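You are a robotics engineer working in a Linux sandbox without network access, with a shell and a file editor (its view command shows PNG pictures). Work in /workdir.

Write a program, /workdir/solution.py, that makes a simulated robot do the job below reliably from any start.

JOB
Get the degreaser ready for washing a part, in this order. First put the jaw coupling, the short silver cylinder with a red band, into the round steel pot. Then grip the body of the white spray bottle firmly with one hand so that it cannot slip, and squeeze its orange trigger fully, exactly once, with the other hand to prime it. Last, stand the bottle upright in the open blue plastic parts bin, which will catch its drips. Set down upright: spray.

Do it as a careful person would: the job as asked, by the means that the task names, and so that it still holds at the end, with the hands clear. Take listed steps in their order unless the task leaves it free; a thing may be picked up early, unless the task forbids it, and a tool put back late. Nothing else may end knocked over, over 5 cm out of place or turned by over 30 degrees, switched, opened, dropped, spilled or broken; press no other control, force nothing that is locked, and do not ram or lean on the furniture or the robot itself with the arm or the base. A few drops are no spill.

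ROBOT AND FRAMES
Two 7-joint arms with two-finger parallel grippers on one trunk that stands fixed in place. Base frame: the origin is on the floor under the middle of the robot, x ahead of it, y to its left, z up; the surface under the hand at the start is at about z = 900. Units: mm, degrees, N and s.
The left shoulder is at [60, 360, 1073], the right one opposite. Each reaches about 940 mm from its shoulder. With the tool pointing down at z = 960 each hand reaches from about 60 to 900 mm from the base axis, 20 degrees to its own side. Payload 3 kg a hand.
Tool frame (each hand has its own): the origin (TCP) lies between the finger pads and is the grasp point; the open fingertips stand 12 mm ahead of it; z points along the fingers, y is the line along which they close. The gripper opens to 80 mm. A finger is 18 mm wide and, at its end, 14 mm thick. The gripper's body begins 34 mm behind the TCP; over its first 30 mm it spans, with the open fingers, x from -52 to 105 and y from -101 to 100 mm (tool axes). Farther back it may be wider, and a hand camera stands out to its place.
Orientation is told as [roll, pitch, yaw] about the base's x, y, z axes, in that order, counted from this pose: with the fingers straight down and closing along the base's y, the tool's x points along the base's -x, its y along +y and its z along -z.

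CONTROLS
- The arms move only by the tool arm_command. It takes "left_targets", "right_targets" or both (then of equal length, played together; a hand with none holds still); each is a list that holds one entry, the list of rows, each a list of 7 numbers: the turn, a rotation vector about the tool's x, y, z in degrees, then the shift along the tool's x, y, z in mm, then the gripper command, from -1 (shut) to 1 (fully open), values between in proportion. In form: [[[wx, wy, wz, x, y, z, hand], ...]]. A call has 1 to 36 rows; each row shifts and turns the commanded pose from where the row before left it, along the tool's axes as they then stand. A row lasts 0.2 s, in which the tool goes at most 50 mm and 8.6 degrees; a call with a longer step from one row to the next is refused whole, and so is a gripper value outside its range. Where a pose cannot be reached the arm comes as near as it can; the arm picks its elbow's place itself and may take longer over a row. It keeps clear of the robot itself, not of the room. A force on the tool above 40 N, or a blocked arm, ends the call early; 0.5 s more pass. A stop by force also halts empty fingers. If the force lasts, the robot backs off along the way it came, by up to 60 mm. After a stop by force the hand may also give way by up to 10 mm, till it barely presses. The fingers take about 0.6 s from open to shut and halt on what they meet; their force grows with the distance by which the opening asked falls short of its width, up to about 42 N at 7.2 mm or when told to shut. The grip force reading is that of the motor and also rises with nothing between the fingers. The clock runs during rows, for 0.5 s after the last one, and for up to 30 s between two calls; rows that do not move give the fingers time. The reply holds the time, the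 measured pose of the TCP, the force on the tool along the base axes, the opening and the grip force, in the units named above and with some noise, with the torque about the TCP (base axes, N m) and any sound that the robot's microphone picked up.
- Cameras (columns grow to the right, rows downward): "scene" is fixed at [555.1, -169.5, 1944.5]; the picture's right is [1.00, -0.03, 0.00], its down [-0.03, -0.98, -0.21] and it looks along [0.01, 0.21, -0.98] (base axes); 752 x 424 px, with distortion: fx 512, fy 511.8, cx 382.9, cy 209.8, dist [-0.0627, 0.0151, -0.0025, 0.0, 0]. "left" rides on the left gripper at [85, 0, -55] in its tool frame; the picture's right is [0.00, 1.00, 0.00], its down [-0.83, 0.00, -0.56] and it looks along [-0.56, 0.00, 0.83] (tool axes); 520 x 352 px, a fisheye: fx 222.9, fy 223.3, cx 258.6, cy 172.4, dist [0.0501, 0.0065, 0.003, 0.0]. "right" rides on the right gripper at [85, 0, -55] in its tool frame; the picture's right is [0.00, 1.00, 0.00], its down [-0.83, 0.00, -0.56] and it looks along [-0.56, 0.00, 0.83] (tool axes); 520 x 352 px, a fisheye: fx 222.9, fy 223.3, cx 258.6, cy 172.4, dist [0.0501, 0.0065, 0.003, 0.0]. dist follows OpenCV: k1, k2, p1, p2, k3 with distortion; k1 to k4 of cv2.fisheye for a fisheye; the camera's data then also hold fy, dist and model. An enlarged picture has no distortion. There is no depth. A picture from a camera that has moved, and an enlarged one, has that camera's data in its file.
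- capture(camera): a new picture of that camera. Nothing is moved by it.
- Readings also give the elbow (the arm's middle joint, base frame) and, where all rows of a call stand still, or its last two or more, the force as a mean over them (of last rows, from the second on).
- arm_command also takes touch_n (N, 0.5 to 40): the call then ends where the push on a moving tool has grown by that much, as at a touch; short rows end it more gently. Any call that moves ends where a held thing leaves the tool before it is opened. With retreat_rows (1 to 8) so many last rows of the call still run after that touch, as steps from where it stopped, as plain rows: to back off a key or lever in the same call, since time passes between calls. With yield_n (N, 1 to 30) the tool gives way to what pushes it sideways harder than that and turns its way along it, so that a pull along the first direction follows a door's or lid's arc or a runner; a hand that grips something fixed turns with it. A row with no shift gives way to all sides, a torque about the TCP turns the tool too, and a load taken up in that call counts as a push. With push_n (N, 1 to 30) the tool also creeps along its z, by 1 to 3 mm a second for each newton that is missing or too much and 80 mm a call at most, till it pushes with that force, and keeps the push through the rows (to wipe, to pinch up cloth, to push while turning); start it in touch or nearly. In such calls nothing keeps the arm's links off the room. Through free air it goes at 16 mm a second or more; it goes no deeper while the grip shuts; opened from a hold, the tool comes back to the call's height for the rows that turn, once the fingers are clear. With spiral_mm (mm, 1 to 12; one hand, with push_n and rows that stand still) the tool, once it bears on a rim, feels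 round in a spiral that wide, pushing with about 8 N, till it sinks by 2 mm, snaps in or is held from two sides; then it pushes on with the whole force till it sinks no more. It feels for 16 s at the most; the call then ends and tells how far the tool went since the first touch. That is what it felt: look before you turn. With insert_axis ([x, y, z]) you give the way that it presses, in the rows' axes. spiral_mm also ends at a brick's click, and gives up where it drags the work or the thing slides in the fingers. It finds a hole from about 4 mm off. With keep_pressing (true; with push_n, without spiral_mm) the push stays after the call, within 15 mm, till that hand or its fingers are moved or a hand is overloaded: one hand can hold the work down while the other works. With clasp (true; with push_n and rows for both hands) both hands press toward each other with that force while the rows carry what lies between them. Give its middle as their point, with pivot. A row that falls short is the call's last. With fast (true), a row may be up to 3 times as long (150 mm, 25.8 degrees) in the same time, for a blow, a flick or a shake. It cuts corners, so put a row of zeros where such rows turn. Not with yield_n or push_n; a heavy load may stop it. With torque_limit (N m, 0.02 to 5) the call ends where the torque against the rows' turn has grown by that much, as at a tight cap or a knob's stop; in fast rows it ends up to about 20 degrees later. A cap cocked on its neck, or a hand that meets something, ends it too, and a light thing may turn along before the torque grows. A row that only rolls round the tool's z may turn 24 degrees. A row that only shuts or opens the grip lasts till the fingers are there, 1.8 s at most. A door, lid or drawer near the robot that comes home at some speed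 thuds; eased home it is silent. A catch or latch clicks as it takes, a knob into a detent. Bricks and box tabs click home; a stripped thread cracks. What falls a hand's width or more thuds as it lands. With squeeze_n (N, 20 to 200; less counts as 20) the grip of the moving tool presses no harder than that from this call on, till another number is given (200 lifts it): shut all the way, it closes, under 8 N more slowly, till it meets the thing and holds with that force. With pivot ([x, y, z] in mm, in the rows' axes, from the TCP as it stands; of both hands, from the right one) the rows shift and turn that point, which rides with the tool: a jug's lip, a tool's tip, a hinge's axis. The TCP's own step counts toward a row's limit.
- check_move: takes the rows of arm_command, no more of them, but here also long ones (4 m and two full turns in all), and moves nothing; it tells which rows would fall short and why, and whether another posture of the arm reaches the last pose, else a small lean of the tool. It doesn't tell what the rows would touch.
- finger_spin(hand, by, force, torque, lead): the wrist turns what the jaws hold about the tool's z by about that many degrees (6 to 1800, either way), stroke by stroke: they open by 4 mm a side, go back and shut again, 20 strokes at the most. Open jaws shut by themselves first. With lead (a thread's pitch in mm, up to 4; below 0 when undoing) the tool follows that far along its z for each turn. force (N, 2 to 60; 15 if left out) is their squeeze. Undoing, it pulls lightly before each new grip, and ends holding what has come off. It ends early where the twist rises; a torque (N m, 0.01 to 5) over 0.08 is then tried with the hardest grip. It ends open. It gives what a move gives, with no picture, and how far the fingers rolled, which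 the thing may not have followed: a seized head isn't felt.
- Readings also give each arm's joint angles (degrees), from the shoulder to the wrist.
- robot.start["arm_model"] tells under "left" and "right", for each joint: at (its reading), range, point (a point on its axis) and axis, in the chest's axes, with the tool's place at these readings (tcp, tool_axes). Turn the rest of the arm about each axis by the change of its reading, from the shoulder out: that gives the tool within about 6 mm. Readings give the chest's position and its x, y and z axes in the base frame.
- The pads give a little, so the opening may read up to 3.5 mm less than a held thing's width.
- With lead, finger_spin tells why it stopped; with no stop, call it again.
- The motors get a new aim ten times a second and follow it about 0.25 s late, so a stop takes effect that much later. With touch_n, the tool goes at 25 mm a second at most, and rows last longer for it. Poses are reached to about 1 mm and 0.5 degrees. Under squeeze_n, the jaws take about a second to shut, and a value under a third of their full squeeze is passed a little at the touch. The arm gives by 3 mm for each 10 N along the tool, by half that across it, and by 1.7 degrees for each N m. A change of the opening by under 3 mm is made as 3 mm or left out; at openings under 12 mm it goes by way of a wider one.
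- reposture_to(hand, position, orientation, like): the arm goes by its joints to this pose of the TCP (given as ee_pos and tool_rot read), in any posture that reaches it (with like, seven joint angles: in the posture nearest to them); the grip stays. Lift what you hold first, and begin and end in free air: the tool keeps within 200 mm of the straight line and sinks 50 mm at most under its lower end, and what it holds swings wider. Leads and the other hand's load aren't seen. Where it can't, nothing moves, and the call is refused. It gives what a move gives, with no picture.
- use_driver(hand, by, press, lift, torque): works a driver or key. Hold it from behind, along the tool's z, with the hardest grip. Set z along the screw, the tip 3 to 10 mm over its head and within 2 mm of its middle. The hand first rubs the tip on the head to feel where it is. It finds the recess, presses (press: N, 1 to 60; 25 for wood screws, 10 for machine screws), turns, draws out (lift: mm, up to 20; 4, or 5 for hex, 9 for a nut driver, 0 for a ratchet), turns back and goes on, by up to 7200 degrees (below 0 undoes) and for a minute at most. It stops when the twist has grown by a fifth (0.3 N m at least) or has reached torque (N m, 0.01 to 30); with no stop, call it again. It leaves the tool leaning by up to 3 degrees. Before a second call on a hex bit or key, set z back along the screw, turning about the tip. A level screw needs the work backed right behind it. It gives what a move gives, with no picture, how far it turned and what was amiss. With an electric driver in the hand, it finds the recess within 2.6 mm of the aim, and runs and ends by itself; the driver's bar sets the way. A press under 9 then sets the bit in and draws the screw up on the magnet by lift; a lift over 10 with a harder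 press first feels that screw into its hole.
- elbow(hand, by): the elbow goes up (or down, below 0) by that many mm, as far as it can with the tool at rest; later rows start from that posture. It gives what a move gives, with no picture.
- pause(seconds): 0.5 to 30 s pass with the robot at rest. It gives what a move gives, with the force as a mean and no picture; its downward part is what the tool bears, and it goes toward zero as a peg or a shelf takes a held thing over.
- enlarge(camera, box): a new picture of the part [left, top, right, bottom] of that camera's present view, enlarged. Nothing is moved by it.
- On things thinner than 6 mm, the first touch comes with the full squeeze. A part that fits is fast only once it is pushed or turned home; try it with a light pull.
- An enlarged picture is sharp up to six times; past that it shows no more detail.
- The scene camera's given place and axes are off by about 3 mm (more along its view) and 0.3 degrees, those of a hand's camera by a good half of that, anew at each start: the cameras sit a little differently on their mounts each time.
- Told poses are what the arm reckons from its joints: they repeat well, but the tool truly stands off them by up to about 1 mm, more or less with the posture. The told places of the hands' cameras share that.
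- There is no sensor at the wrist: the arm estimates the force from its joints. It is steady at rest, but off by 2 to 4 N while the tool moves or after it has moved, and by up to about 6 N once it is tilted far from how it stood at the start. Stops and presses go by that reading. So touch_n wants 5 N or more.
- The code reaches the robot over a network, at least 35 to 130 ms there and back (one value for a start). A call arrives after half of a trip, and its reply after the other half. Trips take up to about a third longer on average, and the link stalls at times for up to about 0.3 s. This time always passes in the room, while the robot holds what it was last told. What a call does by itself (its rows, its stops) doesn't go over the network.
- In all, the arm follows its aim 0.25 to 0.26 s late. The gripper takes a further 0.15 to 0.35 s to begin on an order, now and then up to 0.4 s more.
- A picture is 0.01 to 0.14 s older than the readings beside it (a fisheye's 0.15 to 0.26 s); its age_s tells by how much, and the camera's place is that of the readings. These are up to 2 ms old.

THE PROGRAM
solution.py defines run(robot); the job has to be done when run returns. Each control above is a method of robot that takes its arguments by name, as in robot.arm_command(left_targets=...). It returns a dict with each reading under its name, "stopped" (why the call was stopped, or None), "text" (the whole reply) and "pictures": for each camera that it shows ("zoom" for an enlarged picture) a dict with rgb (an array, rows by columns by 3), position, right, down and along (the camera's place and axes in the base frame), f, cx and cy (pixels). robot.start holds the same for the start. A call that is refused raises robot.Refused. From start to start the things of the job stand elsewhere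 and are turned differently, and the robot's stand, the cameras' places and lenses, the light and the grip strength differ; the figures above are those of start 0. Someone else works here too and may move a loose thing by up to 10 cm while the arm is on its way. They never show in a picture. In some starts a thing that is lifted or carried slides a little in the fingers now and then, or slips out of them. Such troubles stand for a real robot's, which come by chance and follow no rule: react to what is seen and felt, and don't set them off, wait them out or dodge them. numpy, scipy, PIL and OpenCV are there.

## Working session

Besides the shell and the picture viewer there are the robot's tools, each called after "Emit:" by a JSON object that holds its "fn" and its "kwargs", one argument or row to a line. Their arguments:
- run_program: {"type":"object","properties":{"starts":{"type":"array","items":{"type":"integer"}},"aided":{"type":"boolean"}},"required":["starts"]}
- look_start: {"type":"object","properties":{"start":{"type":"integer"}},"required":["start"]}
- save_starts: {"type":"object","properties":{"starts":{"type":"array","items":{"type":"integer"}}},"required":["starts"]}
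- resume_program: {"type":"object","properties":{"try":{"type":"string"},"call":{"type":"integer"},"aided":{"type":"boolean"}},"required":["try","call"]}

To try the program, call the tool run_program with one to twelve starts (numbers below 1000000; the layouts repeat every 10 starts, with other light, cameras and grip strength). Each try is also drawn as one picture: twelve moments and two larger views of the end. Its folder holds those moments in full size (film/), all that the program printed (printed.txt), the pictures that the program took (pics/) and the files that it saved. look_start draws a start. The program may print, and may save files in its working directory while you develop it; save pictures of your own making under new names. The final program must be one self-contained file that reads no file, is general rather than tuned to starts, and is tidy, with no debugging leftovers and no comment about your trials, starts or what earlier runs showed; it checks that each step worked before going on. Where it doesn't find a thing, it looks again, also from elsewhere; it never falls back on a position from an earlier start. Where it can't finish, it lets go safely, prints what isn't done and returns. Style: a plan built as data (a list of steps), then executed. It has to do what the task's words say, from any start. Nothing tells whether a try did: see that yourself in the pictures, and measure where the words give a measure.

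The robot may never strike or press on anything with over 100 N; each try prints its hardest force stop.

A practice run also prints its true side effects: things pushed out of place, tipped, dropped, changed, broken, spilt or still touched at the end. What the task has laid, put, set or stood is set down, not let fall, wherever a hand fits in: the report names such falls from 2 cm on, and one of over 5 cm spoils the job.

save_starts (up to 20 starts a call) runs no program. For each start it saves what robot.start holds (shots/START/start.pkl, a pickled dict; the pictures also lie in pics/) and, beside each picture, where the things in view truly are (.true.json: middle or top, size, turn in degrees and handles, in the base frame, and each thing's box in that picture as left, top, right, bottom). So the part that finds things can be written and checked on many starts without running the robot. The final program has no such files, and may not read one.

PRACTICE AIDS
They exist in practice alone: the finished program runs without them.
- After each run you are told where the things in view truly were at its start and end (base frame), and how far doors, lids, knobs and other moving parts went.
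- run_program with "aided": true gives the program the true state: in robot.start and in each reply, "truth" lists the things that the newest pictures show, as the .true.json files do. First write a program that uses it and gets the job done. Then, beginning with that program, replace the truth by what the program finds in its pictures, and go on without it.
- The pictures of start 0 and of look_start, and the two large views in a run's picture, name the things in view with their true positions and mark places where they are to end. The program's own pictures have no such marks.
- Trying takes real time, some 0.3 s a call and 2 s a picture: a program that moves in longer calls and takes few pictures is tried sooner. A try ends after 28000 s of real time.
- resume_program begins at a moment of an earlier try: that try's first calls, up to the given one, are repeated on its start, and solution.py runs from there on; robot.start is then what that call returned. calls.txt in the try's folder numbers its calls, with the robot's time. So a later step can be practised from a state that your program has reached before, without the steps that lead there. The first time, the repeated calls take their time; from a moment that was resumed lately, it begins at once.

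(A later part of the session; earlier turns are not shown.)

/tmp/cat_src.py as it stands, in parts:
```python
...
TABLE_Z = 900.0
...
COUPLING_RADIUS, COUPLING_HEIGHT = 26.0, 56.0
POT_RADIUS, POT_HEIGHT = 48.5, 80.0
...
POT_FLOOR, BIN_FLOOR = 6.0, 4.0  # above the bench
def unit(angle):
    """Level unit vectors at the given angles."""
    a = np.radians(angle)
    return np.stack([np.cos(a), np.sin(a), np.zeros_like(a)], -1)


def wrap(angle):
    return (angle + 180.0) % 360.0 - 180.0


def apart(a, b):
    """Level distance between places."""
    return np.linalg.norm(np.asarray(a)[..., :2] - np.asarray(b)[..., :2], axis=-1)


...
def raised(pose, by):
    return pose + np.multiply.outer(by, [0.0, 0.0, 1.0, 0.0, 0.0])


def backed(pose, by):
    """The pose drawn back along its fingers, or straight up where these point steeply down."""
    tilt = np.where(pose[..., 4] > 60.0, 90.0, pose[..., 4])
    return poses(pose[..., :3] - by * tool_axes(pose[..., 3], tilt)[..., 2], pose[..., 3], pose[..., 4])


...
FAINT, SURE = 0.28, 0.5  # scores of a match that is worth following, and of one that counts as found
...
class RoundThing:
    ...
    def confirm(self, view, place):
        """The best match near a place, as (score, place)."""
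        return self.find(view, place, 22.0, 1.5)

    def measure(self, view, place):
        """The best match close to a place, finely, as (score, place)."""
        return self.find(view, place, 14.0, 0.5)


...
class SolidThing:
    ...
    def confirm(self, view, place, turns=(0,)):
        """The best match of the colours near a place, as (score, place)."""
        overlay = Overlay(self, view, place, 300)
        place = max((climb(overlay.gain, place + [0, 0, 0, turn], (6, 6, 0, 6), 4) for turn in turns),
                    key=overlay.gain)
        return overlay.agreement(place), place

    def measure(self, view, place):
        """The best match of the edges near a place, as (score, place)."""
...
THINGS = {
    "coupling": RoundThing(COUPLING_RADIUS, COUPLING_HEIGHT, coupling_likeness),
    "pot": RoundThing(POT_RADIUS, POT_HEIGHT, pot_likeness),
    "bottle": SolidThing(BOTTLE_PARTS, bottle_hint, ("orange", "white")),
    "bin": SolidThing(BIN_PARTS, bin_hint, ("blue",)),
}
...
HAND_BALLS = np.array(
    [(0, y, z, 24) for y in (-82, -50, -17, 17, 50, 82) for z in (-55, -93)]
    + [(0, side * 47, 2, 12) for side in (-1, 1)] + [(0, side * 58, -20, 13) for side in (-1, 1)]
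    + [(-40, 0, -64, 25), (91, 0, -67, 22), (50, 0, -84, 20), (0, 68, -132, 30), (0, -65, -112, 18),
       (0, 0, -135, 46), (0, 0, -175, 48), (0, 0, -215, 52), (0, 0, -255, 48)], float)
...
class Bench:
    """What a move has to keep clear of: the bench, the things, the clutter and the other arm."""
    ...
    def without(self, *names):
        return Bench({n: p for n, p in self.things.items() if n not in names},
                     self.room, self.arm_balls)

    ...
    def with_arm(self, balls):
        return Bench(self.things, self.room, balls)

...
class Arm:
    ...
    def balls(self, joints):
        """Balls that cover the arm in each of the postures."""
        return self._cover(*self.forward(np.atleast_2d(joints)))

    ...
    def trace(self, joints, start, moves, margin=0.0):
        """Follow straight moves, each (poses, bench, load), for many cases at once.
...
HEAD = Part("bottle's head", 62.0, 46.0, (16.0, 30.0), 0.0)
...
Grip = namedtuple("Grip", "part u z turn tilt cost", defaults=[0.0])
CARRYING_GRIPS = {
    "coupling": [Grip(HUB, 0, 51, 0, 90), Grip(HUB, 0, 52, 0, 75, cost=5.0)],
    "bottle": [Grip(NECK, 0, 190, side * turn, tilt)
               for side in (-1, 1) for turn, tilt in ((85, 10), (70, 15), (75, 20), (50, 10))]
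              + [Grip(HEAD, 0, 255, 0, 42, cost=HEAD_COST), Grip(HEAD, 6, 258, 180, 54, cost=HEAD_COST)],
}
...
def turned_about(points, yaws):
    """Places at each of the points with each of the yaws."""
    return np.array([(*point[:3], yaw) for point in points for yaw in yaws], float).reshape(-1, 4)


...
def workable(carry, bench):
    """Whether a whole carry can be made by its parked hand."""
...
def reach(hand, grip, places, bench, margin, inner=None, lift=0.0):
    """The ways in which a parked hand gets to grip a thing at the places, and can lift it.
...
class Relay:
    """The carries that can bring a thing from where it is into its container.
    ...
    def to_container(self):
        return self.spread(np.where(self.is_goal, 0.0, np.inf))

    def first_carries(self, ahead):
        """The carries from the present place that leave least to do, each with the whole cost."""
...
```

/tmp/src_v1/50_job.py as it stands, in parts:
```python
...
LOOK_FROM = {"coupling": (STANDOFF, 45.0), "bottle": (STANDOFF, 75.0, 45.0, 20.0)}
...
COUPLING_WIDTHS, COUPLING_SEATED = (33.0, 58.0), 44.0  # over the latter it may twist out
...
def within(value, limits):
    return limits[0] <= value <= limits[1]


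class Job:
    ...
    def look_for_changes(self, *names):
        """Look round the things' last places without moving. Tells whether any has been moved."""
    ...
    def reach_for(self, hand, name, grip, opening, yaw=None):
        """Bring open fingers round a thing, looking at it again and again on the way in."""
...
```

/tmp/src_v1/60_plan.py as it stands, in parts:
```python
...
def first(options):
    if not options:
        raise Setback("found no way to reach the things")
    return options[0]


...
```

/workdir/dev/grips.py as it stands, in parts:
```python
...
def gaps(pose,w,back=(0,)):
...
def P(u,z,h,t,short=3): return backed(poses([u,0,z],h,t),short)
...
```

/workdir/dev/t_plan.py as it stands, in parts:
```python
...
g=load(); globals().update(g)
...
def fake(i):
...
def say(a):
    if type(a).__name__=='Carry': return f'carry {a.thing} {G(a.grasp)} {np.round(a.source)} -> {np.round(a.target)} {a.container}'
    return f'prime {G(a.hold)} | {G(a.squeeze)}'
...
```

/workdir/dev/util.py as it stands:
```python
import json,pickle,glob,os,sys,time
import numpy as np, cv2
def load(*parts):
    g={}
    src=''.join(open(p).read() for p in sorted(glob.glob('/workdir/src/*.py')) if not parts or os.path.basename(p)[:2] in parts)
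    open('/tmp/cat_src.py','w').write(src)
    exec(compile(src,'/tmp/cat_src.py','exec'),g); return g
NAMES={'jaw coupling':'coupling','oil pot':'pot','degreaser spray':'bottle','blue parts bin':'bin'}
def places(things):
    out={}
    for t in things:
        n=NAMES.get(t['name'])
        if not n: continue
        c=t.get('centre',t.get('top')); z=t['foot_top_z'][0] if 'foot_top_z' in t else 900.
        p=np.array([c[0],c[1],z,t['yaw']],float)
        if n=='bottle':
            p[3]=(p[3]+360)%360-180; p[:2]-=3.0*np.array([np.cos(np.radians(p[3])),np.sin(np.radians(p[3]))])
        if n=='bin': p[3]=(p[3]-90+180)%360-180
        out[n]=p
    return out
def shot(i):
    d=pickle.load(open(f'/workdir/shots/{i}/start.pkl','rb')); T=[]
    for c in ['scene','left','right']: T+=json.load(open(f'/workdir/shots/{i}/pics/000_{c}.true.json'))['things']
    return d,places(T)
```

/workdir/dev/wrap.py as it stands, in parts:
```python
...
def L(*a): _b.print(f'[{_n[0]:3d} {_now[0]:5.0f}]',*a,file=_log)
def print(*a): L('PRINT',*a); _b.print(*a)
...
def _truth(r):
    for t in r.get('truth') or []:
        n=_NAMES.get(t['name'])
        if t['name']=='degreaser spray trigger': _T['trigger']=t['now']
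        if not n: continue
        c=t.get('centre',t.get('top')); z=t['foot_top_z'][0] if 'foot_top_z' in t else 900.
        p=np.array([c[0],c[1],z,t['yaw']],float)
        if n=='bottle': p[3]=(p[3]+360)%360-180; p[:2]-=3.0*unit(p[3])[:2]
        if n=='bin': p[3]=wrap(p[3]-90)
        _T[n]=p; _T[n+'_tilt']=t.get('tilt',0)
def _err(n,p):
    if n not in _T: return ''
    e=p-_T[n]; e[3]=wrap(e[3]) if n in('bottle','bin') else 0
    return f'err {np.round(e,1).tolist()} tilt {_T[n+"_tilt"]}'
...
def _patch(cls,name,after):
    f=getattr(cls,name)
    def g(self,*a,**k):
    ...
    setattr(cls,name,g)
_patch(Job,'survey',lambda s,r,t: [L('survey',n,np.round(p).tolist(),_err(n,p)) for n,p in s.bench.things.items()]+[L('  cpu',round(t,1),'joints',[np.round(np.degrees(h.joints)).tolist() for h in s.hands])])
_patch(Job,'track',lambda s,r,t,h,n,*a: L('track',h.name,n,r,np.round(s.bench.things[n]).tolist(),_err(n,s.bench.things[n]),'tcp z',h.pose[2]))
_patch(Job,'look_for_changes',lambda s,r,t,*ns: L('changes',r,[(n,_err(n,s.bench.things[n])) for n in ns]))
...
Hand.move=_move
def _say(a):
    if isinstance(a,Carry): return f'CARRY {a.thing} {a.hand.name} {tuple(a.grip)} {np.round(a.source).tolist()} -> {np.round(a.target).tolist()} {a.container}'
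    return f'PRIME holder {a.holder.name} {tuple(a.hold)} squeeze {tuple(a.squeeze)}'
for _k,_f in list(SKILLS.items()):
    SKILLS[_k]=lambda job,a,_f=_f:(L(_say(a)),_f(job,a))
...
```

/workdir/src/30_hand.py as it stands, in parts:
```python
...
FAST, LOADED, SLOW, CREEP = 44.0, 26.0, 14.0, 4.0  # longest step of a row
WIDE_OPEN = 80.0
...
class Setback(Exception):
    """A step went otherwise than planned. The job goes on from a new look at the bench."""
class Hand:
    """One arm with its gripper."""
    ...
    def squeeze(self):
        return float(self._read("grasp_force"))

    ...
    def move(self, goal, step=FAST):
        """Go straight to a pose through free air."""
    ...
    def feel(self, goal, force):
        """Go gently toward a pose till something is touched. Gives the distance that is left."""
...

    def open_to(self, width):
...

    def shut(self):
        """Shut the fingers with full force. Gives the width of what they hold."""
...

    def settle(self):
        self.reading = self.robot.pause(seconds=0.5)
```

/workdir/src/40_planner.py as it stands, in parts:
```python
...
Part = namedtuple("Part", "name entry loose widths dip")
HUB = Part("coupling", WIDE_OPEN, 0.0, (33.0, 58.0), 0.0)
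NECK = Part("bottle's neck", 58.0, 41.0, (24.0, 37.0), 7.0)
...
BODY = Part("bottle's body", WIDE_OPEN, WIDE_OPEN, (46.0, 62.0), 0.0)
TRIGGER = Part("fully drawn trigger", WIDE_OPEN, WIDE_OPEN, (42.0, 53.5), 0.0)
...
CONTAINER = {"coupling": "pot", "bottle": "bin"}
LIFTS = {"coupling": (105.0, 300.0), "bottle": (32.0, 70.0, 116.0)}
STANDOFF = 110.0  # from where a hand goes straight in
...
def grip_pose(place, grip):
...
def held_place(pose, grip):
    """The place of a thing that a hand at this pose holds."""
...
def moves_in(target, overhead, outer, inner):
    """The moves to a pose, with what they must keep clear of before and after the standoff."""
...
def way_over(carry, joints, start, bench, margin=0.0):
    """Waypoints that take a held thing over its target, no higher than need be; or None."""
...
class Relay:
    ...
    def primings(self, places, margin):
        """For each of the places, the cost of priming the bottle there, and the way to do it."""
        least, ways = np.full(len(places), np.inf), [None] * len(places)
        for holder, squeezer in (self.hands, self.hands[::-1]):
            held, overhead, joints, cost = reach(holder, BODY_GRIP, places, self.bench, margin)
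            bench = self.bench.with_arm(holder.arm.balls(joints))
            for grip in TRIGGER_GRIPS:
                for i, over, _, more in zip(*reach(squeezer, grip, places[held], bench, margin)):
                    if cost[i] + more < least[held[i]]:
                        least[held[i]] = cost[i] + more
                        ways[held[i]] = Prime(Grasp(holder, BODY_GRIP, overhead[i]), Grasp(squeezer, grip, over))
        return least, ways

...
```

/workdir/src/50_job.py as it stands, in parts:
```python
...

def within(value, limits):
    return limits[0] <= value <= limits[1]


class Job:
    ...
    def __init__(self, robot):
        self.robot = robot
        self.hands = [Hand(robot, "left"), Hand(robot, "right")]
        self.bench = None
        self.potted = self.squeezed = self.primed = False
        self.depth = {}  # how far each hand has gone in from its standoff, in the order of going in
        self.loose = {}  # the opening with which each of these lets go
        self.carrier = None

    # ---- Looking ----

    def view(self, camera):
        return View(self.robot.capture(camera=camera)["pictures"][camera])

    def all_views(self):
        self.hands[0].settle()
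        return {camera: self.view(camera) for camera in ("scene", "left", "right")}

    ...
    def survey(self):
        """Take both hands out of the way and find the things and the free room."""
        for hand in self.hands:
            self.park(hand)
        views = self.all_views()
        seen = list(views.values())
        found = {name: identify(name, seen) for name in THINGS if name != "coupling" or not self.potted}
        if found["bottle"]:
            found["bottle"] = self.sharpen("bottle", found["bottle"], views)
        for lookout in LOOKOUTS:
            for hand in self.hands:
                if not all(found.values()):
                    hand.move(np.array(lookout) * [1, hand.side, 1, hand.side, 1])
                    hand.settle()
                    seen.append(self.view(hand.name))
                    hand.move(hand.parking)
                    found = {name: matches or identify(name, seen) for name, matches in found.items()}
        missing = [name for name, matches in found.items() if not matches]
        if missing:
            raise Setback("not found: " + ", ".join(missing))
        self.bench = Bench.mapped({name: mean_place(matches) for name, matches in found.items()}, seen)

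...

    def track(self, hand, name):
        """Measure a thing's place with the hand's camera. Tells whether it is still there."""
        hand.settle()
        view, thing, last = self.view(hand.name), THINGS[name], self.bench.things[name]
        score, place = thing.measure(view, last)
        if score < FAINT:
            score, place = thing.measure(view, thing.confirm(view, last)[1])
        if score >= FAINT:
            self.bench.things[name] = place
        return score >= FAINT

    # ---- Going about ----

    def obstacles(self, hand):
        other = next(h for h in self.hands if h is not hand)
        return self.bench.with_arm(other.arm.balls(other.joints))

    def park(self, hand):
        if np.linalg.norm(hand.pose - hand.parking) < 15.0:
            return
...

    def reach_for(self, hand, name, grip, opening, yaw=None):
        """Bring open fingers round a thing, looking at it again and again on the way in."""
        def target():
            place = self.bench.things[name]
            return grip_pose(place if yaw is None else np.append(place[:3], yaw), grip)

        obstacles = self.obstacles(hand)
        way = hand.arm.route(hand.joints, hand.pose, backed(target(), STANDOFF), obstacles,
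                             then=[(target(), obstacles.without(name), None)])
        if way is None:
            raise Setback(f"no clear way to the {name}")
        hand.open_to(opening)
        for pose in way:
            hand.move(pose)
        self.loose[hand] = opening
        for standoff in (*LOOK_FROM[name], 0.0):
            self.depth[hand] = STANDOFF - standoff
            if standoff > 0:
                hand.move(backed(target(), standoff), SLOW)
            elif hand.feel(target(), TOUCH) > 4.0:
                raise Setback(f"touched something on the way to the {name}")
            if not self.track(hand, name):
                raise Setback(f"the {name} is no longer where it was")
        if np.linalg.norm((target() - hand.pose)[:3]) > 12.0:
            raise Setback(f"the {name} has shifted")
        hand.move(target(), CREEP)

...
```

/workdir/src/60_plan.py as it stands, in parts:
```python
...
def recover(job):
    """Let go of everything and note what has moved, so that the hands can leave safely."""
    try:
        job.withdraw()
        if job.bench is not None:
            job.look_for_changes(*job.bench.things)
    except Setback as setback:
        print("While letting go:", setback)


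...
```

```bash
cd /workdir; python - <<'E'
p='/workdir/src/40_planner.py'; s=open(p).read()
s=s.replace("""            bench = self.bench.with_arm(holder.arm.balls(joints))
""","""            balls = holder.arm.balls(joints)
            balls[:, -len(HAND_BALLS):, 3] -= margin  # the room between the two hands never varies
            bench = self.bench.with_arm(balls)
""")
s=s.replace('HUB = Part("coupling", WIDE_OPEN, 0.0,','HUB = Part("coupling", WIDE_OPEN, 42.0,')
open(p,'w').write(s)
p='/workdir/src/50_job.py'; s=open(p).read()
a=s.index('LIFTS = {'); b=s.index('def within')
s=s[:a]+'''COUPLING_FLATS, COUPLING_SEATED = 38.0, 44.0  # held wider than the latter, it may twist out
FINGERS_IN_POT = 14.0  # how far the TCP gets below the pot's rim, with the coupling held by its flats
SLIDE_AT_MOST = 30.0
FIRM, TOUCH, SET_DOWN = 25.0, 8.0, 10.0

# How a hand that has gone in gets out again: its opening, the height that it first drops to, the way back
Exit = namedtuple("Exit", "opening height back")


'''+s[b:]
a=s.index('        self.depth = {}'); b=s.index('    # ---- Looking')
s=s[:a]+'''        self.exits = {}  # of the hands that have gone in to a thing, in the order of going in
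        self.tried = []  # the grasps of the present action
        self.carrier = None

'''+s[b:]
s=s.replace('''        """Take both hands out of the way and find the things and the free room."""
''','''        """Take both hands out of the way and find the things and the free room."""
        self.tried = []
''')
a=s.index('    def track(self'); b=s.index('    # ---- Going about')
s=s[:a]+'''    def sight(self, hand, name):
        """A thing's place as the hand's camera shows it; None if it isn't near its last place."""
        hand.settle()
        view, thing, last = self.view(hand.name), THINGS[name], self.bench.things[name]
        score, place = thing.measure(view, last)
        if score < FAINT:
            score, place = thing.measure(view, thing.confirm(view, last)[1])
        return place if score >= FAINT else None

    def track(self, hand, name):
        """Measure a thing's place again. Tells whether it is still there."""
        place = self.sight(hand, name)
        if place is not None:
            self.bench.things[name] = place
        return place is not None

'''+s[b:]
a=s.index('    def reach_for(self')
s=s[:a]+'''    def reach_for(self, grasp, name, yaw=None):
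        """Bring open fingers round a thing, looking at it again and again on the way in."""
        hand, grip, overhead = grasp
        self.tried.append(grasp)

        def target():
            place = self.bench.things[name]
            pose = grip_pose(place if yaw is None else np.append(place[:3], yaw), grip)
            return raised(pose, -grip.part.dip)

        obstacles = self.obstacles(hand)
        moves = moves_in(raised(target(), grip.part.dip), overhead, obstacles, obstacles.without(name))
        if np.isinf(hand.arm.trace(hand.joints, hand.pose, moves)[1][0]):
            raise Setback(f"no clear way to the {name}")
        hand.open_to(grip.part.entry)
        hand.move(moves[0][0])
        for standoff in LOOK_FROM[name]:
            self.exits[hand] = Exit(grip.part.entry, np.inf, STANDOFF - standoff)
            hand.move(backed(target(), standoff), LOADED if standoff == STANDOFF else SLOW)
            if not self.track(hand, name):
                raise Setback(f"the {name} is no longer where it was")
        self.exits[hand] = Exit(grip.part.entry, np.inf, STANDOFF)
        if hand.feel(target(), TOUCH) > 4.0:
            raise Setback(f"touched something on the way to the {grip.part.name}")
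        place = self.sight(hand, name)
        if place is None or apart(place, self.bench.things[name]) > 12.0:
            raise Setback(f"the {name} has shifted")

    def withdraw(self):
        """Set down whatever is carried, let go, and draw the hands back, the last one first."""
        hand, self.carrier = self.carrier, None
        if hand is not None and hand.holds():
            hand.feel(raised(hand.pose, -300.0), SET_DOWN)
        while self.exits:
            hand, way = self.exits.popitem()
            hand.open_to(way.opening)
            hand.move(raised(hand.pose, min(way.height - hand.pose[2], 0.0)), CREEP)
            hand.move(backed(hand.pose, way.back), SLOW)

    # ---- Carrying ----

    def take_coupling(self, carry):
        hand = carry.grasp.hand
        self.reach_for(carry.grasp, "coupling", yaw=carry.source[3])
        if hand.shut() > COUPLING_SEATED:
            turned = hand.pose + np.outer([40, -40, 30, -30], [0, 0, 0, 1, 0])
            clear = self.obstacles(hand).without("coupling")
            _, cost = hand.arm.trace(hand.joints, hand.pose,
                                     [(turned, clear, None), (backed(turned, STANDOFF), clear, None)])
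            if np.isfinite(cost.min()):
                hand.open_to(72.0)
                hand.move(turned[np.argmin(cost + [0, 0, 1, 1])], LOADED)
                hand.shut()

    def take_bottle(self, carry):
        hand, grip, _ = carry.grasp
        self.reach_for(carry.grasp, "bottle")
        self.exits[hand] = Exit(grip.part.loose, np.inf, STANDOFF)
        if grip.part.dip:
            hand.open_to(grip.part.loose)
            hand.move(raised(hand.pose, grip.part.dip), CREEP)
        hand.shut()

    def ferry(self, carry):
        """Take the held thing over its target, turned otherwise if need be.

        Gives the carry as it is then going, or None if there was no way.
        """
        hand = carry.grasp.hand
        for turn in (0.0, 20.0, -20.0):
            turned = carry._replace(target=carry.target + [0.0, 0.0, 0.0, turn])
            way = way_over(turned, hand.joints, hand.pose, self.obstacles(hand))
            if way is not None:
                hand.move(way[0], SLOW)
                for pose in way[1:]:
                    hand.move(pose, LOADED)
                if not hand.holds():
                    raise Setback(f"the {carry.thing} has slipped out")
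                return turned
        return None

    def lower(self, hand, goal):
        """Lower a held thing till it touches. Tells whether that was near the goal; if not, it is raised again."""
        start = hand.pose
        if hand.feel(goal, SET_DOWN) < SLIDE_AT_MOST + 8.0:
            return True
        hand.move(start, SLOW)
        return False

    def lower_into_pot(self, carry):
        hand, grip, _ = carry.grasp

        def over_pot(height):
            pose = grip_pose(np.append(self.bench.things["pot"][:3], carry.target[3]), grip)
            return raised(pose, height - pose[2])

        rim = TABLE_Z + POT_HEIGHT
        depth = FINGERS_IN_POT - 0.9 * max(hand.width - COUPLING_FLATS, 0.0) - (90.0 - grip.tilt) / 6.0
        for clearance in (18.0, 12.0):
            if not self.track(hand, "pot"):
                hand.move(raised(hand.pose, grip_pose(carry.target, grip)[2] + LIFTS["coupling"][0] - hand.pose[2]), SLOW)
                return False
            hand.move(over_pot(rim + COUPLING_HEIGHT + clearance), SLOW)
        return self.lower(hand, over_pot(rim - depth))

    def deliver(self, carry):
        """Stand the held thing on its target, following a container that is moved. Tells whether it did."""
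        hand, grip, _ = carry.grasp
        for _ in range(3):
            if carry.container is not None:
                carry = carry._replace(target=np.append(self.bench.things[carry.container][:2], carry.target[2:]))
            carry = self.ferry(carry)
            if carry is None:
                return False
            if carry.container == "pot":
                if self.lower_into_pot(carry):
                    return True
                self.look_for_changes("pot")
            elif carry.container is None or not self.look_for_changes("bin"):
                if self.lower(hand, raised(grip_pose(carry.target, grip), -8.0)):
                    return True
        return False

    def carry(self, carry):
        (hand, grip, _), name = carry.grasp, carry.thing
        (self.take_coupling if name == "coupling" else self.take_bottle)(carry)
        if not within(hand.width, grip.part.widths):
            raise Setback(f"the {grip.part.name} isn't between the fingers")
        source = np.append(self.bench.things[name][:3], held_place(hand.pose, grip)[3])
        self.carrier, height = hand, hand.pose[2] + BIN_FLOOR if grip.part is NECK else np.inf
        self.exits[hand] = Exit(max(grip.part.loose, hand.width + 4.0), height, STANDOFF)
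        if not self.deliver(carry):
            carry = carry._replace(target=source, container=None)
            if not self.deliver(carry):
                raise Setback(f"found no place to set the {name} down")
        if not hand.holds():
            raise Setback(f"the {name} has slipped out")
        self.carrier = None
        self.bench.things[name] = held_place(hand.pose, grip)
        self.bench.things[name][2] = carry.target[2]
        self.withdraw()
        if not self.track(hand, name):
            raise Setback(f"the {name} doesn't stand where it was set down")
        if carry.container == "pot":
            self.potted = self.track(hand, "pot") and apart(self.bench.things["pot"], self.bench.things[name]) < 20.0

    # ---- Priming ----

    def prime(self, way):
        holder, squeezer = way.hold.hand, way.squeeze.hand
        self.reach_for(way.hold, "bottle")
        if not within(holder.shut(), BODY.widths) or holder.squeeze < FIRM:
            raise Setback("the bottle's body isn't held firmly")
        self.reach_for(way.squeeze, "bottle")
        holder.settle()
        if not within(holder.width, BODY.widths) or holder.squeeze < FIRM:
            raise Setback("the bottle's body is no longer held firmly")
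        middle = squeezer.pose
        squeezer.move(grip_pose(self.bench.things["bottle"], way.squeeze.grip._replace(u=12.5)), CREEP)
        self.squeezed = True
        if squeezer.shut() > TRIGGER.widths[1]:
            squeezer.shut()
        self.primed = within(squeezer.width, TRIGGER.widths)
        self.squeezed = squeezer.width >= TRIGGER.widths[0]
        squeezer.open_to(WIDE_OPEN)
        squeezer.move(middle, CREEP)
        self.withdraw()


'''
open(p,'w').write(s)
p='/workdir/src/30_hand.py'; s=open(p).read()
s=s.replace('''    def settle(self):''','''    def holds(self):
        return self.grip_order == -1.0 and self.width > 12.0

    def settle(self):''')
open(p,'w').write(s)
p='/workdir/src/60_plan.py'; s=open(p).read()
s=s.replace('''    try:
        job.withdraw()
''','''    for hand, grip, _ in job.tried:
        hand.setbacks[grip] += 1
    try:
        job.withdraw()
''')
open(p,'w').write(s)
p='/workdir/dev/wrap.py'; s=open(p).read()
s=s.replace("_patch(Job,'track',lambda s,r,t,h,n,*a: L('track',h.name,n,r,np.round(s.bench.things[n]).tolist(),_err(n,s.bench.things[n]),'tcp z',h.pose[2]))",
"_patch(Job,'sight',lambda s,r,t,h,n,*a: L('track',h.name,n,r is not None,np.round(s.bench.things[n] if r is None else r).tolist(),_err(n,s.bench.things[n] if r is None else r),'tcp z',h.pose[2]))")
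a=s.index('def _say(a):'); b=s.index('for _k,_f in list')
s=s[:a]+'''def _G(g): return f'{g.hand.name} {g.grip.part.name.split()[-1]} turn {g.grip.turn} tilt {g.grip.tilt} over {g.overhead:.0f}'
def _say(a):
    _cur[0]=a
    if isinstance(a,Carry): return f'CARRY {a.thing} {_G(a.grasp)} {np.round(a.source).tolist()} -> {np.round(a.target).tolist()} {a.container}'
    return f'PRIME {_G(a.hold)} | {_G(a.squeeze)}'
_cur=[None]; _C={}; _last=[None]
_snd=Hand._send
def _send(self,rows,**o):
    r=_snd(self,rows,**o); a=_cur[0]
    if isinstance(a,Carry) and a.grasp.hand is self and a.thing in _C and self.grip_order==-1:
        rel=(_C[a.thing]-self.pose[:3])@np.array([unit(self.pose[3]),unit(self.pose[3]+90),[0,0,1]]).T
        now=np.array([*rel,_T[a.thing+'_tilt']])
        if _last[0] is None or abs(now-_last[0]).max()>1.9: L('  inhand',np.round(now).tolist(),'z',self.pose[2],'w',self.width); _last[0]=now
    return r
Hand._send=_send
'''+s[b:]
s=s.replace("        _T[n]=p; ","        _C[n]=np.array(c,float); _T[n]=p; ")
open(p,'w').write(s)
E
./build.sh dev; export OMP_NUM_THREADS=1 OPENBLAS_NUM_THREADS=1; (python dev/t_plan.py 0 1 2 3 4 > /tmp/p1.txt 2>&1 &  python dev/t_plan.py 5 6 7 8 9 > /tmp/p2.txt 2>&1; wait); cat /tmp/p1.txt /tmp/p2.txt | sed 's/{.*//' | cut -c1-150
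```

```text
1456 solution.py
== start 0 
   carry coupling right coupling turn 0 tilt 90 over 0 [ 775. -229.  900.   15.] -> [574.  49. 906.  45.] pot 0.5 s
   carry bottle left head turn 180 tilt 54 over 150 [ 755.  116.  900. -179.] -> [ 525. -150.  900.   80.] None 10.5 s
   prime right body turn 0 tilt 30 over 150 | left trigger turn -90 tilt 15 over 150 0.7 s
   carry bottle left neck turn -75 tilt 20 over 150 [ 525. -150.  900.   80.] -> [635. 256. 904. 136.] bin 0.8 s
== start 1 
   carry coupling right coupling turn 0 tilt 90 over 150 [ 690. -462.  900.    0.] -> [ 616. -112.  906.   30.] pot 0.4 s
   carry bottle right neck turn 75 tilt 20 over 150 [ 793. -220.  900.   -1.] -> [840. -60. 900. -40.] None 12.4 s
   prime left body turn 0 tilt 30 over 150 | right trigger turn 90 tilt 15 over 150 0.7 s
   carry bottle right neck turn 75 tilt 20 over 150 [840. -60. 900. -40.] -> [626. 244. 904.  24.] bin 0.8 s
== start 2 
   carry coupling left coupling turn 0 tilt 75 over 0 [ 705. -166.  900.  -30.] -> [559. 322. 906.  60.] pot 0.4 s
   prime right body turn 0 tilt 30 over 150 | left trigger turn -90 tilt 15 over 0 0.6 s
   NO PLAN
== start 3 
   carry coupling right coupling turn 0 tilt 90 over 150 [ 756. -225.  900.    0.] -> [569. 132. 906.  45.] pot 0.5 s
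   carry bottle left head turn 180 tilt 54 over 150 [802.  96. 900. 172.] -> [525. -15. 900. 100.] None 13.4 s
   prime right body turn 0 tilt 30 over 150 | left trigger turn -90 tilt 15 over 150 0.5 s
   carry bottle left neck turn -75 tilt 20 over 150 [525. -15. 900. 100.] -> [908. 296. 904.  92.] bin 0.7 s
== start 4 
   carry coupling right coupling turn 0 tilt 90 over 150 [ 713. -268.  900.   15.] -> [631. -39. 906.  30.] pot 0.6 s
   carry bottle right neck turn -50 tilt 10 over 0 [ 793. -145.  900.  105.] -> [ 570. -195.  900.  120.] None 17.0 s
   prime right body turn 0 tilt 30 over 0 | left trigger turn -90 tilt 15 over 0 0.7 s
   carry bottle left head turn 180 tilt 54 over 150 [ 570. -195.  900.  120.] -> [849. 167. 904. 167.] bin 0.9 s
== start 5 
   carry coupling right coupling turn 0 tilt 90 over 150 [ 633. -123.  900.   45.] -> [642.  31. 906.  60.] pot 0.4 s
   prime left body turn 0 tilt 30 over 0 | right trigger turn 90 tilt 15 over 150 0.8 s
   carry bottle right neck turn 50 tilt 10 over 150 [ 755. -119.  900.    2.] -> [ 570. -195.  900.   60.] None 11.6 s
   carry bottle left neck turn -75 tilt 20 over 150 [ 570. -195.  900.   60.] -> [812. 240. 904.  98.] bin 0.8 s
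== start 6 
   carry coupling right coupling turn 0 tilt 90 over 0 [ 773. -247.  900.    0.] -> [523. -22. 906.  30.] pot 0.5 s
   prime right body turn 0 tilt 30 over 150 | left trigger turn -90 tilt 15 over 150 0.7 s
   carry bottle left head turn 0 tilt 42 over 150 [718. 122. 900.   3.] -> [502. 312. 904.  66.] bin 0.8 s
== start 7 
   carry bottle left neck turn 70 tilt 15 over 150 [ 572. -210.  900.  -59.] -> [525. 255. 900. -20.] None 13.0 s
   carry coupling right coupling turn 0 tilt 90 over 150 [ 749. -318.  900.   75.] -> [ 695. -194.  906.   90.] pot 0.4 s
   prime right body turn 0 tilt 30 over 150 | left trigger turn -90 tilt 15 over 150 0.8 s
   carry bottle left neck turn -75 tilt 20 over 150 [525. 255. 900. -20.] -> [718. 249. 904.  18.] bin 0.9 s
== start 8 
   carry coupling left coupling turn 0 tilt 75 over 150 [649. 133. 900. -30.] -> [611. 271. 906. -15.] pot 0.5 s
   prime right body turn 0 tilt 30 over 150 | left trigger turn -90 tilt 15 over 150 0.6 s
   carry bottle left neck turn -75 tilt 20 over 150 [754.  92. 900.  34.] -> [874. 326. 904. 374.] bin 0.6 s
== start 9 
   carry coupling right coupling turn 0 tilt 75 over 150 [ 770. -253.  900.   90.] -> [469. 163. 906. 120.] pot 0.5 s
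   prime left body turn 0 tilt 30 over 150 | right trigger turn 90 tilt 15 over 0 0.8 s
   carry bottle right neck turn -75 tilt 20 over 150 [ 703. -119.  900.   10.] -> [675. 209. 904.  63.] bin 1.0 s
```

```bash
cd /workdir; cat > dev/t_cover.py <<'E'
import sys; sys.path.insert(0,'/workdir/dev')
from t_plan import *
job=fake(3); empty=Bench({},job.bench.room*0+999)
pts=[(x,y,900) for x in (500,600,700,780,840,900) for y in (-320,-220,-120,0,120,220)]
Y=np.arange(-180,180,10); P=turned_about(pts,Y)
def cover(grips,m):
    ok=np.zeros(len(P),bool)
    for g in grips:
        for h in job.hands:
            b=empty.with_arm([o for o in job.hands if o is not h][0].arm.balls([o for o in job.hands if o is not h][0].joints))
            ok[reach(h,g,P,b,m,lift=32)[0]]=True
    return ok
def show(A,B):
    for i,p in enumerate(pts): print(f'{p[0]:4d} {p[1]:5d} ',''.join('#' if a else 'o' if b else '.' for a,b in zip(A.reshape(len(pts),-1)[i],B.reshape(len(pts),-1)[i])))
    print(A.mean(),(A|B).mean())
if __name__=='__main__':
    base=cover(CARRYING_GRIPS['bottle'],3)
    extra={'margin0':cover(CARRYING_GRIPS['bottle'],0),
     'head0_30':cover([Grip(HEAD,0,255,0,30)],3),'head0_55':cover([Grip(HEAD,0,255,0,55)],3),
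     'neck30':cover([Grip(NECK,0,190,s*30,10) for s in(1,-1)],3),
     'neck90_22':cover([Grip(NECK,0,190,s*90,22) for s in(1,-1)],3),
     'neck60_20':cover([Grip(NECK,0,190,s*60,20) for s in(1,-1)],3),
     'neck70_0':cover([Grip(NECK,0,190,s*70,2) for s in(1,-1)],3),
     'body0':cover([Grip(BODY,-27,98,0,30)],3),'body180':cover([Grip(BODY,27,98,180,30)],3)}
    for k,v in extra.items(): print(k,round(v.mean(),2),round((v&~base).mean(),3))
    show(base,np.any(list(extra.values()),0))
E
python dev/t_cover.py
```

```text
margin0 0.97 0.007
head0_30 0.52 0.004
head0_55 0.46 0.001
neck30 0.65 0.012
neck90_22 0.84 0.012
neck60_20 0.77 0.005
neck70_0 0.7 0.001
body0 0.5 0.005
body180 0.5 0.015
 500  -320  ####################################
 500  -220  ####################################
 500  -120  ####################################
 500     0  ####################################
 500   120  ####################################
 500   220  ####################################
 600  -320  ####################################
 600  -220  ####################################
 600  -120  ####################################
 600     0  ####################################
 600   120  ####################################
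 600   220  ####################################
 700  -320  ####################################
 700  -220  ####################################
 700  -120  ####################################
 700     0  ####################################
 700   120  ####################################
 700   220  ####################################
 780  -320  #########o###############o##########
 780  -220  ####################################
 780  -120  ####################################
 780     0  ####################################
 780   120  ####################################
 780   220  ####################################
 840  -320  #######oo..o########################
 840  -220  ########oo..o#############o#########
 840  -120  ####################################
 840     0  ####################################
 840   120  ####################################
 840   220  ##########o#############o###########
 900  -320  #########o..############oo##########
 900  -220  ##########ooo############o##########
 900  -120  o##ooo#####o##############o#######oo
 900     0  ooo###############################oo
 900   120  oo########o#####################oo##
 900   220  ###########o########################
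0.966820987654321 0.9953703703703703
```

```bash
cd /workdir; cat > /tmp/d1.py <<'E'
import sys; sys.path.insert(0,'/workdir/dev')
from t_plan import *
np.set_printoptions(precision=1,suppress=True,linewidth=200)
job=fake(2); del job.bench.things['coupling']
r=Relay('bottle',job.hands,job.bench,True)
for hand,grip,served,ov,costs in r.links: print(hand.name,grip[1:],r.is_source[served].sum(),r.is_goal[served].sum(),len(served))
o=sorted(r.first_carries(r.to_container()),key=lambda o:o[0])
for c,a in o[:12]: t=time.time(); print(round(c,1),say(a),np.isfinite(c) and workable(a,job.obstacles(a.grasp.hand)),round(time.time()-t,1))
E
python /tmp/d1.py
```

```text
left (0, 190, -85, 10, 0.0) 2 0 376
left (0, 190, -70, 15, 0.0) 2 0 477
left (0, 190, -75, 20, 0.0) 1 8 542
left (0, 190, -50, 10, 0.0) 0 0 373
left (0, 190, 85, 10, 0.0) 0 0 364
left (0, 190, 70, 15, 0.0) 0 0 475
left (0, 190, 75, 20, 0.0) 0 7 528
left (0, 190, 50, 10, 0.0) 0 0 373
left (0, 255, 0, 42, 6.0) 0 7 630
left (6, 258, 180, 54, 6.0) 0 8 534
right (0, 190, -85, 10, 0.0) 0 0 571
right (0, 190, -70, 15, 0.0) 0 7 597
right (0, 190, -75, 20, 0.0) 0 10 619
right (0, 190, -50, 10, 0.0) 0 0 579
right (0, 190, 85, 10, 0.0) 0 0 576
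right (0, 190, 70, 15, 0.0) 0 7 597
right (0, 190, 75, 20, 0.0) 0 8 625
right (0, 190, 50, 10, 0.0) 0 0 579
right (0, 255, 0, 42, 6.0) 1 10 880
right (6, 258, 180, 54, 6.0) 0 7 802
26.0 carry bottle left neck turn -75 tilt 20 over 0 [ 818. -143.  900.   81.] -> [702. 117. 904.  94.] bin False 0.0
26.0 carry bottle left neck turn -75 tilt 20 over 0 [ 818. -143.  900.   81.] -> [702. 117. 904. 106.] bin False 0.0
26.5 carry bottle left neck turn -75 tilt 20 over 0 [ 818. -143.  900.   81.] -> [702. 117. 904. 106.] bin False 0.0
26.5 carry bottle left neck turn -75 tilt 20 over 0 [ 818. -143.  900.   81.] -> [702. 117. 904.  82.] bin False 0.0
26.7 carry bottle left neck turn -75 tilt 20 over 0 [ 818. -143.  900.   81.] -> [702. 117. 904.  94.] bin False 0.0
27.5 carry bottle left neck turn -75 tilt 20 over 0 [ 818. -143.  900.   81.] -> [702. 117. 904.  82.] bin False 0.0
28.7 carry bottle right head turn 0 tilt 42 over 0 [ 818. -143.  900.   81.] -> [702. 117. 904.  82.] bin False 0.0
28.8 carry bottle right head turn 0 tilt 42 over 0 [ 818. -143.  900.   81.] -> [702. 117. 904.  82.] bin False 0.0
28.9 carry bottle right head turn 0 tilt 42 over 0 [ 818. -143.  900.   81.] -> [702. 117. 904.  70.] bin False 0.0
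29.2 carry bottle right head turn 0 tilt 42 over 0 [ 818. -143.  900.   81.] -> [702. 117. 904.  70.] bin False 0.0
29.2 carry bottle right head turn 0 tilt 42 over 0 [ 818. -143.  900.   81.] -> [702. 117. 904.  58.] bin False 0.0
29.5 carry bottle right head turn 0 tilt 42 over 0 [ 818. -143.  900.   81.] -> [702. 117. 904.  58.] bin False 0.0
```

```bash
cd /workdir; cat > /tmp/g2.py <<'E'
exec(open('/workdir/dev/grips.py').read())
def short(s): return s.replace('palm','p').replace('body ','b ').replace('fing','f')
for turn in (90,85,75,65,55,45,35,25,0):
  for t in (10,15,20,24):
    a=gaps(P(0,183,turn,t),58,bk); b=gaps(P(0,190,turn,t),41,bk)
    print(turn,t,'|',short(a),'|',short(b))
E
python /tmp/g2.py
```

```text
90 10 | p 16(collar) b 30(collar) box 25(collar) cam 35(sh1) pad 8(trigL) f 7(trigL) | p 16(collar) b 30(collar) box 26(collar) cam 35(sh1) pad 4(trigL) f 1(trigL)
90 15 | p 14(collar) b 27(collar) box 22(collar) cam 42(sh1) pad 7(trigL) f 6(trigL) | p 14(collar) b 27(collar) box 22(head) cam 43(sh1) pad 4(trigL) f -0(trigL)
90 20 | p 11(collar) b 23(collar) box 16(head) cam 49(sh1) pad 6(trigL) f 5(trigL) | p 11(collar) b 25(collar) box 16(head) cam 50(sh1) pad 4(trigL) f -1(trigL)
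90 24 | p 9(collar) b 20(collar) box 12(head) cam 54(sh1) pad 5(trigL) f 4(trigL) | p 9(collar) b 23(collar) box 12(head) cam 56(sh1) pad 4(trigL) f -2(trigL)
85 10 | p 17(collar) b 30(collar) box 25(collar) cam 35(sh1) pad 8(trigL) f 8(trigL) | p 17(collar) b 30(collar) box 26(head) cam 35(sh1) pad 5(trigL) f 4(trigL)
85 15 | p 14(collar) b 27(collar) box 21(head) cam 42(sh1) pad 8(trigL) f 7(trigL) | p 14(collar) b 28(collar) box 21(head) cam 43(sh1) pad 4(trigL) f 3(trigL)
85 20 | p 12(collar) b 23(collar) box 15(head) cam 49(sh1) pad 7(trigL) f 6(trigL) | p 12(collar) b 24(tail) box 15(head) cam 50(sh1) pad 4(trigL) f 2(trigL)
85 24 | p 9(collar) b 20(collar) box 10(head) cam 54(sh1) pad 6(trigL) f 5(trigL) | p 9(collar) b 21(tail) box 10(head) cam 56(sh1) pad 4(trigL) f 1(trigL)
75 10 | p 16(collar) b 27(tail) box 22(head) cam 33(sh1) pad 9(trigL) f 13(trigL) | p 16(tail) b 26(tail) box 22(head) cam 33(sh1) pad 4(trigL) f 11(trigL)
75 15 | p 14(collar) b 22(tail) box 17(head) cam 40(sh1) pad 9(trigL) f 11(trigL) | p 13(tail) b 22(tail) box 17(head) cam 41(sh1) pad 5(trigL) f 10(trigL)
75 20 | p 11(collar) b 18(tail) box 11(head) cam 46(sh1) pad 9(trigL) f 10(trigL) | p 9(tail) b 18(tail) box 11(head) cam 48(sh1) pad 5(sh2) f 9(trigL)
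75 24 | p 9(collar) b 15(tail) box 7(head) cam 52(sh1) pad 9(trigL) f 9(trigL) | p 6(tail) b 15(tail) box 7(head) cam 54(sh1) pad 5(sh2) f 8(trigL)
65 10 | p 17(collar) b 21(tail) box 17(tail) cam 30(sh1) pad 10(sh2) f 19(trigL) | p 13(tail) b 20(tail) box 17(head) cam 30(sh1) pad 5(trigL) f 16(sh2)
65 15 | p 14(collar) b 17(tail) box 12(head) cam 37(sh1) pad 10(sh2) f 18(trigL) | p 9(tail) b 16(tail) box 12(head) cam 38(sh1) pad 5(sh2) f 15(collar)
65 20 | p 12(tail) b 12(tail) box 7(head) cam 43(sh1) pad 9(sh2) f 16(trigL) | p 5(tail) b 13(tail) box 7(head) cam 45(sh1) pad 5(sh2) f 15(collar)
65 24 | p 9(tail) b 9(tail) box 3(head) cam 49(sh1) pad 9(sh2) f 15(trigL) | p 3(tail) b 10(tail) box 3(head) cam 51(sh1) pad 5(sh2) f 13(tail)
55 10 | p 17(collar) b 17(tail) box 11(tail) cam 26(sh1) pad 10(sh2) f 20(sh2) | p 10(tail) b 15(tail) box 11(tail) cam 27(sh1) pad 5(sh2) f 16(sh2)
55 15 | p 14(tail) b 12(tail) box 6(head) cam 33(sh1) pad 10(sh2) f 20(sh2) | p 7(tail) b 11(tail) box 6(head) cam 34(sh1) pad 5(sh2) f 15(collar)
55 20 | p 10(tail) b 7(tail) box 2(head) cam 40(sh1) pad 10(sh2) f 21(sh2) | p 4(tail) b 8(tail) box 2(head) cam 42(sh1) pad 5(sh2) f 15(collar)
55 24 | p 7(tail) b 4(tail) box -1(head) cam 45(sh1) pad 10(sh2) f 21(sh2) | p 1(tail) b 5(tail) box -0(head) cam 48(sh1) pad 5(sh2) f 14(tail)
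45 10 | p 16(tail) b 14(tail) box 6(tail) cam 21(sh1) pad 11(sh2) f 20(sh2) | p 9(tail) b 11(tail) box 7(tail) cam 22(sh1) pad 6(sh2) f 16(sh2)
45 15 | p 13(tail) b 8(tail) box 1(tail) cam 29(sh1) pad 10(sh2) f 21(sh2) | p 6(tail) b 8(tail) box 2(head) cam 30(sh1) pad 5(sh2) f 15(collar)
45 20 | p 9(tail) b 3(tail) box -2(head) cam 35(sh1) pad 10(sh2) f 21(sh2) | p 3(tail) b 4(tail) box -2(head) cam 37(sh1) pad 5(sh2) f 15(collar)
45 24 | p 6(tail) b 0(tail) box -4(head) cam 41(sh1) pad 10(sh2) f 22(sh2) | p -0(tail) b 2(tail) box -4(head) cam 44(sh1) pad 5(sh2) f 14(tail)
35 10 | p 16(tail) b 11(tail) box 2(tail) cam 17(sh1) pad 11(sh2) f 21(sh2) | p 9(tail) b 8(tail) box 4(tail) cam 19(sh1) pad 6(sh2) f 16(collar)
35 15 | p 12(tail) b 6(tail) box -1(tail) cam 25(sh1) pad 11(sh2) f 21(sh2) | p 6(tail) b 5(tail) box 0(head) cam 26(sh1) pad 6(sh2) f 15(collar)
35 20 | p 8(tail) b 1(tail) box -6(tail) cam 32(sh1) pad 11(sh2) f 22(sh2) | p 2(tail) b 2(tail) box -4(head) cam 34(sh1) pad 5(sh2) f 15(collar)
35 24 | p 5(tail) b -2(tail) box -7(head) cam 38(sh1) pad 11(sh2) f 22(sh2) | p -1(tail) b -1(tail) box -8(head) cam 40(sh1) pad 5(sh2) f 14(tail)
25 10 | p 16(tail) b 10(tail) box 1(tail) cam 14(sh1) pad 12(sh2) f 21(sh2) | p 9(tail) b 6(tail) box 2(tail) cam 16(sh1) pad 6(sh2) f 16(collar)
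25 15 | p 12(tail) b 5(tail) box -3(tail) cam 22(sh1) pad 11(sh2) f 22(sh2) | p 5(tail) b 3(tail) box -1(tail) cam 23(sh1) pad 6(sh2) f 15(collar)
25 20 | p 8(tail) b -0(tail) box -7(tail) cam 29(sh1) pad 11(sh2) f 22(sh2) | p 1(tail) b 0(tail) box -5(head) cam 31(sh1) pad 6(sh2) f 15(collar)
25 24 | p 5(tail) b -4(tail) box -10(tail) cam 35(sh1) pad 11(sh2) f 23(sh2) | p -2(tail) b -2(tail) box -9(head) cam 38(sh1) pad 5(sh2) f 13(tail)
0 10 | p 16(tail) b 11(tail) box 2(tail) cam 12(sh1) pad 13(sh2) f 23(sh2) | p 9(tail) b 7(tail) box 3(tail) cam 13(sh1) pad 6(sh2) f 16(collar)
0 15 | p 13(tail) b 6(tail) box -2(tail) cam 19(sh1) pad 12(sh2) f 23(sh2) | p 6(tail) b 4(tail) box 0(tail) cam 21(sh1) pad 6(sh2) f 15(collar)
0 20 | p 9(tail) b 0(tail) box -5(tail) cam 27(sh1) pad 12(sh2) f 23(sh2) | p 2(tail) b 2(tail) box -4(head) cam 29(sh1) pad 6(sh2) f 15(collar)
0 24 | p 5(tail) b -3(tail) box -9(tail) cam 33(sh1) pad 12(sh2) f 24(sh2) | p -1(tail) b -1(tail) box -7(head) cam 36(sh1) pad 6(sh2) f 15(collar)
```

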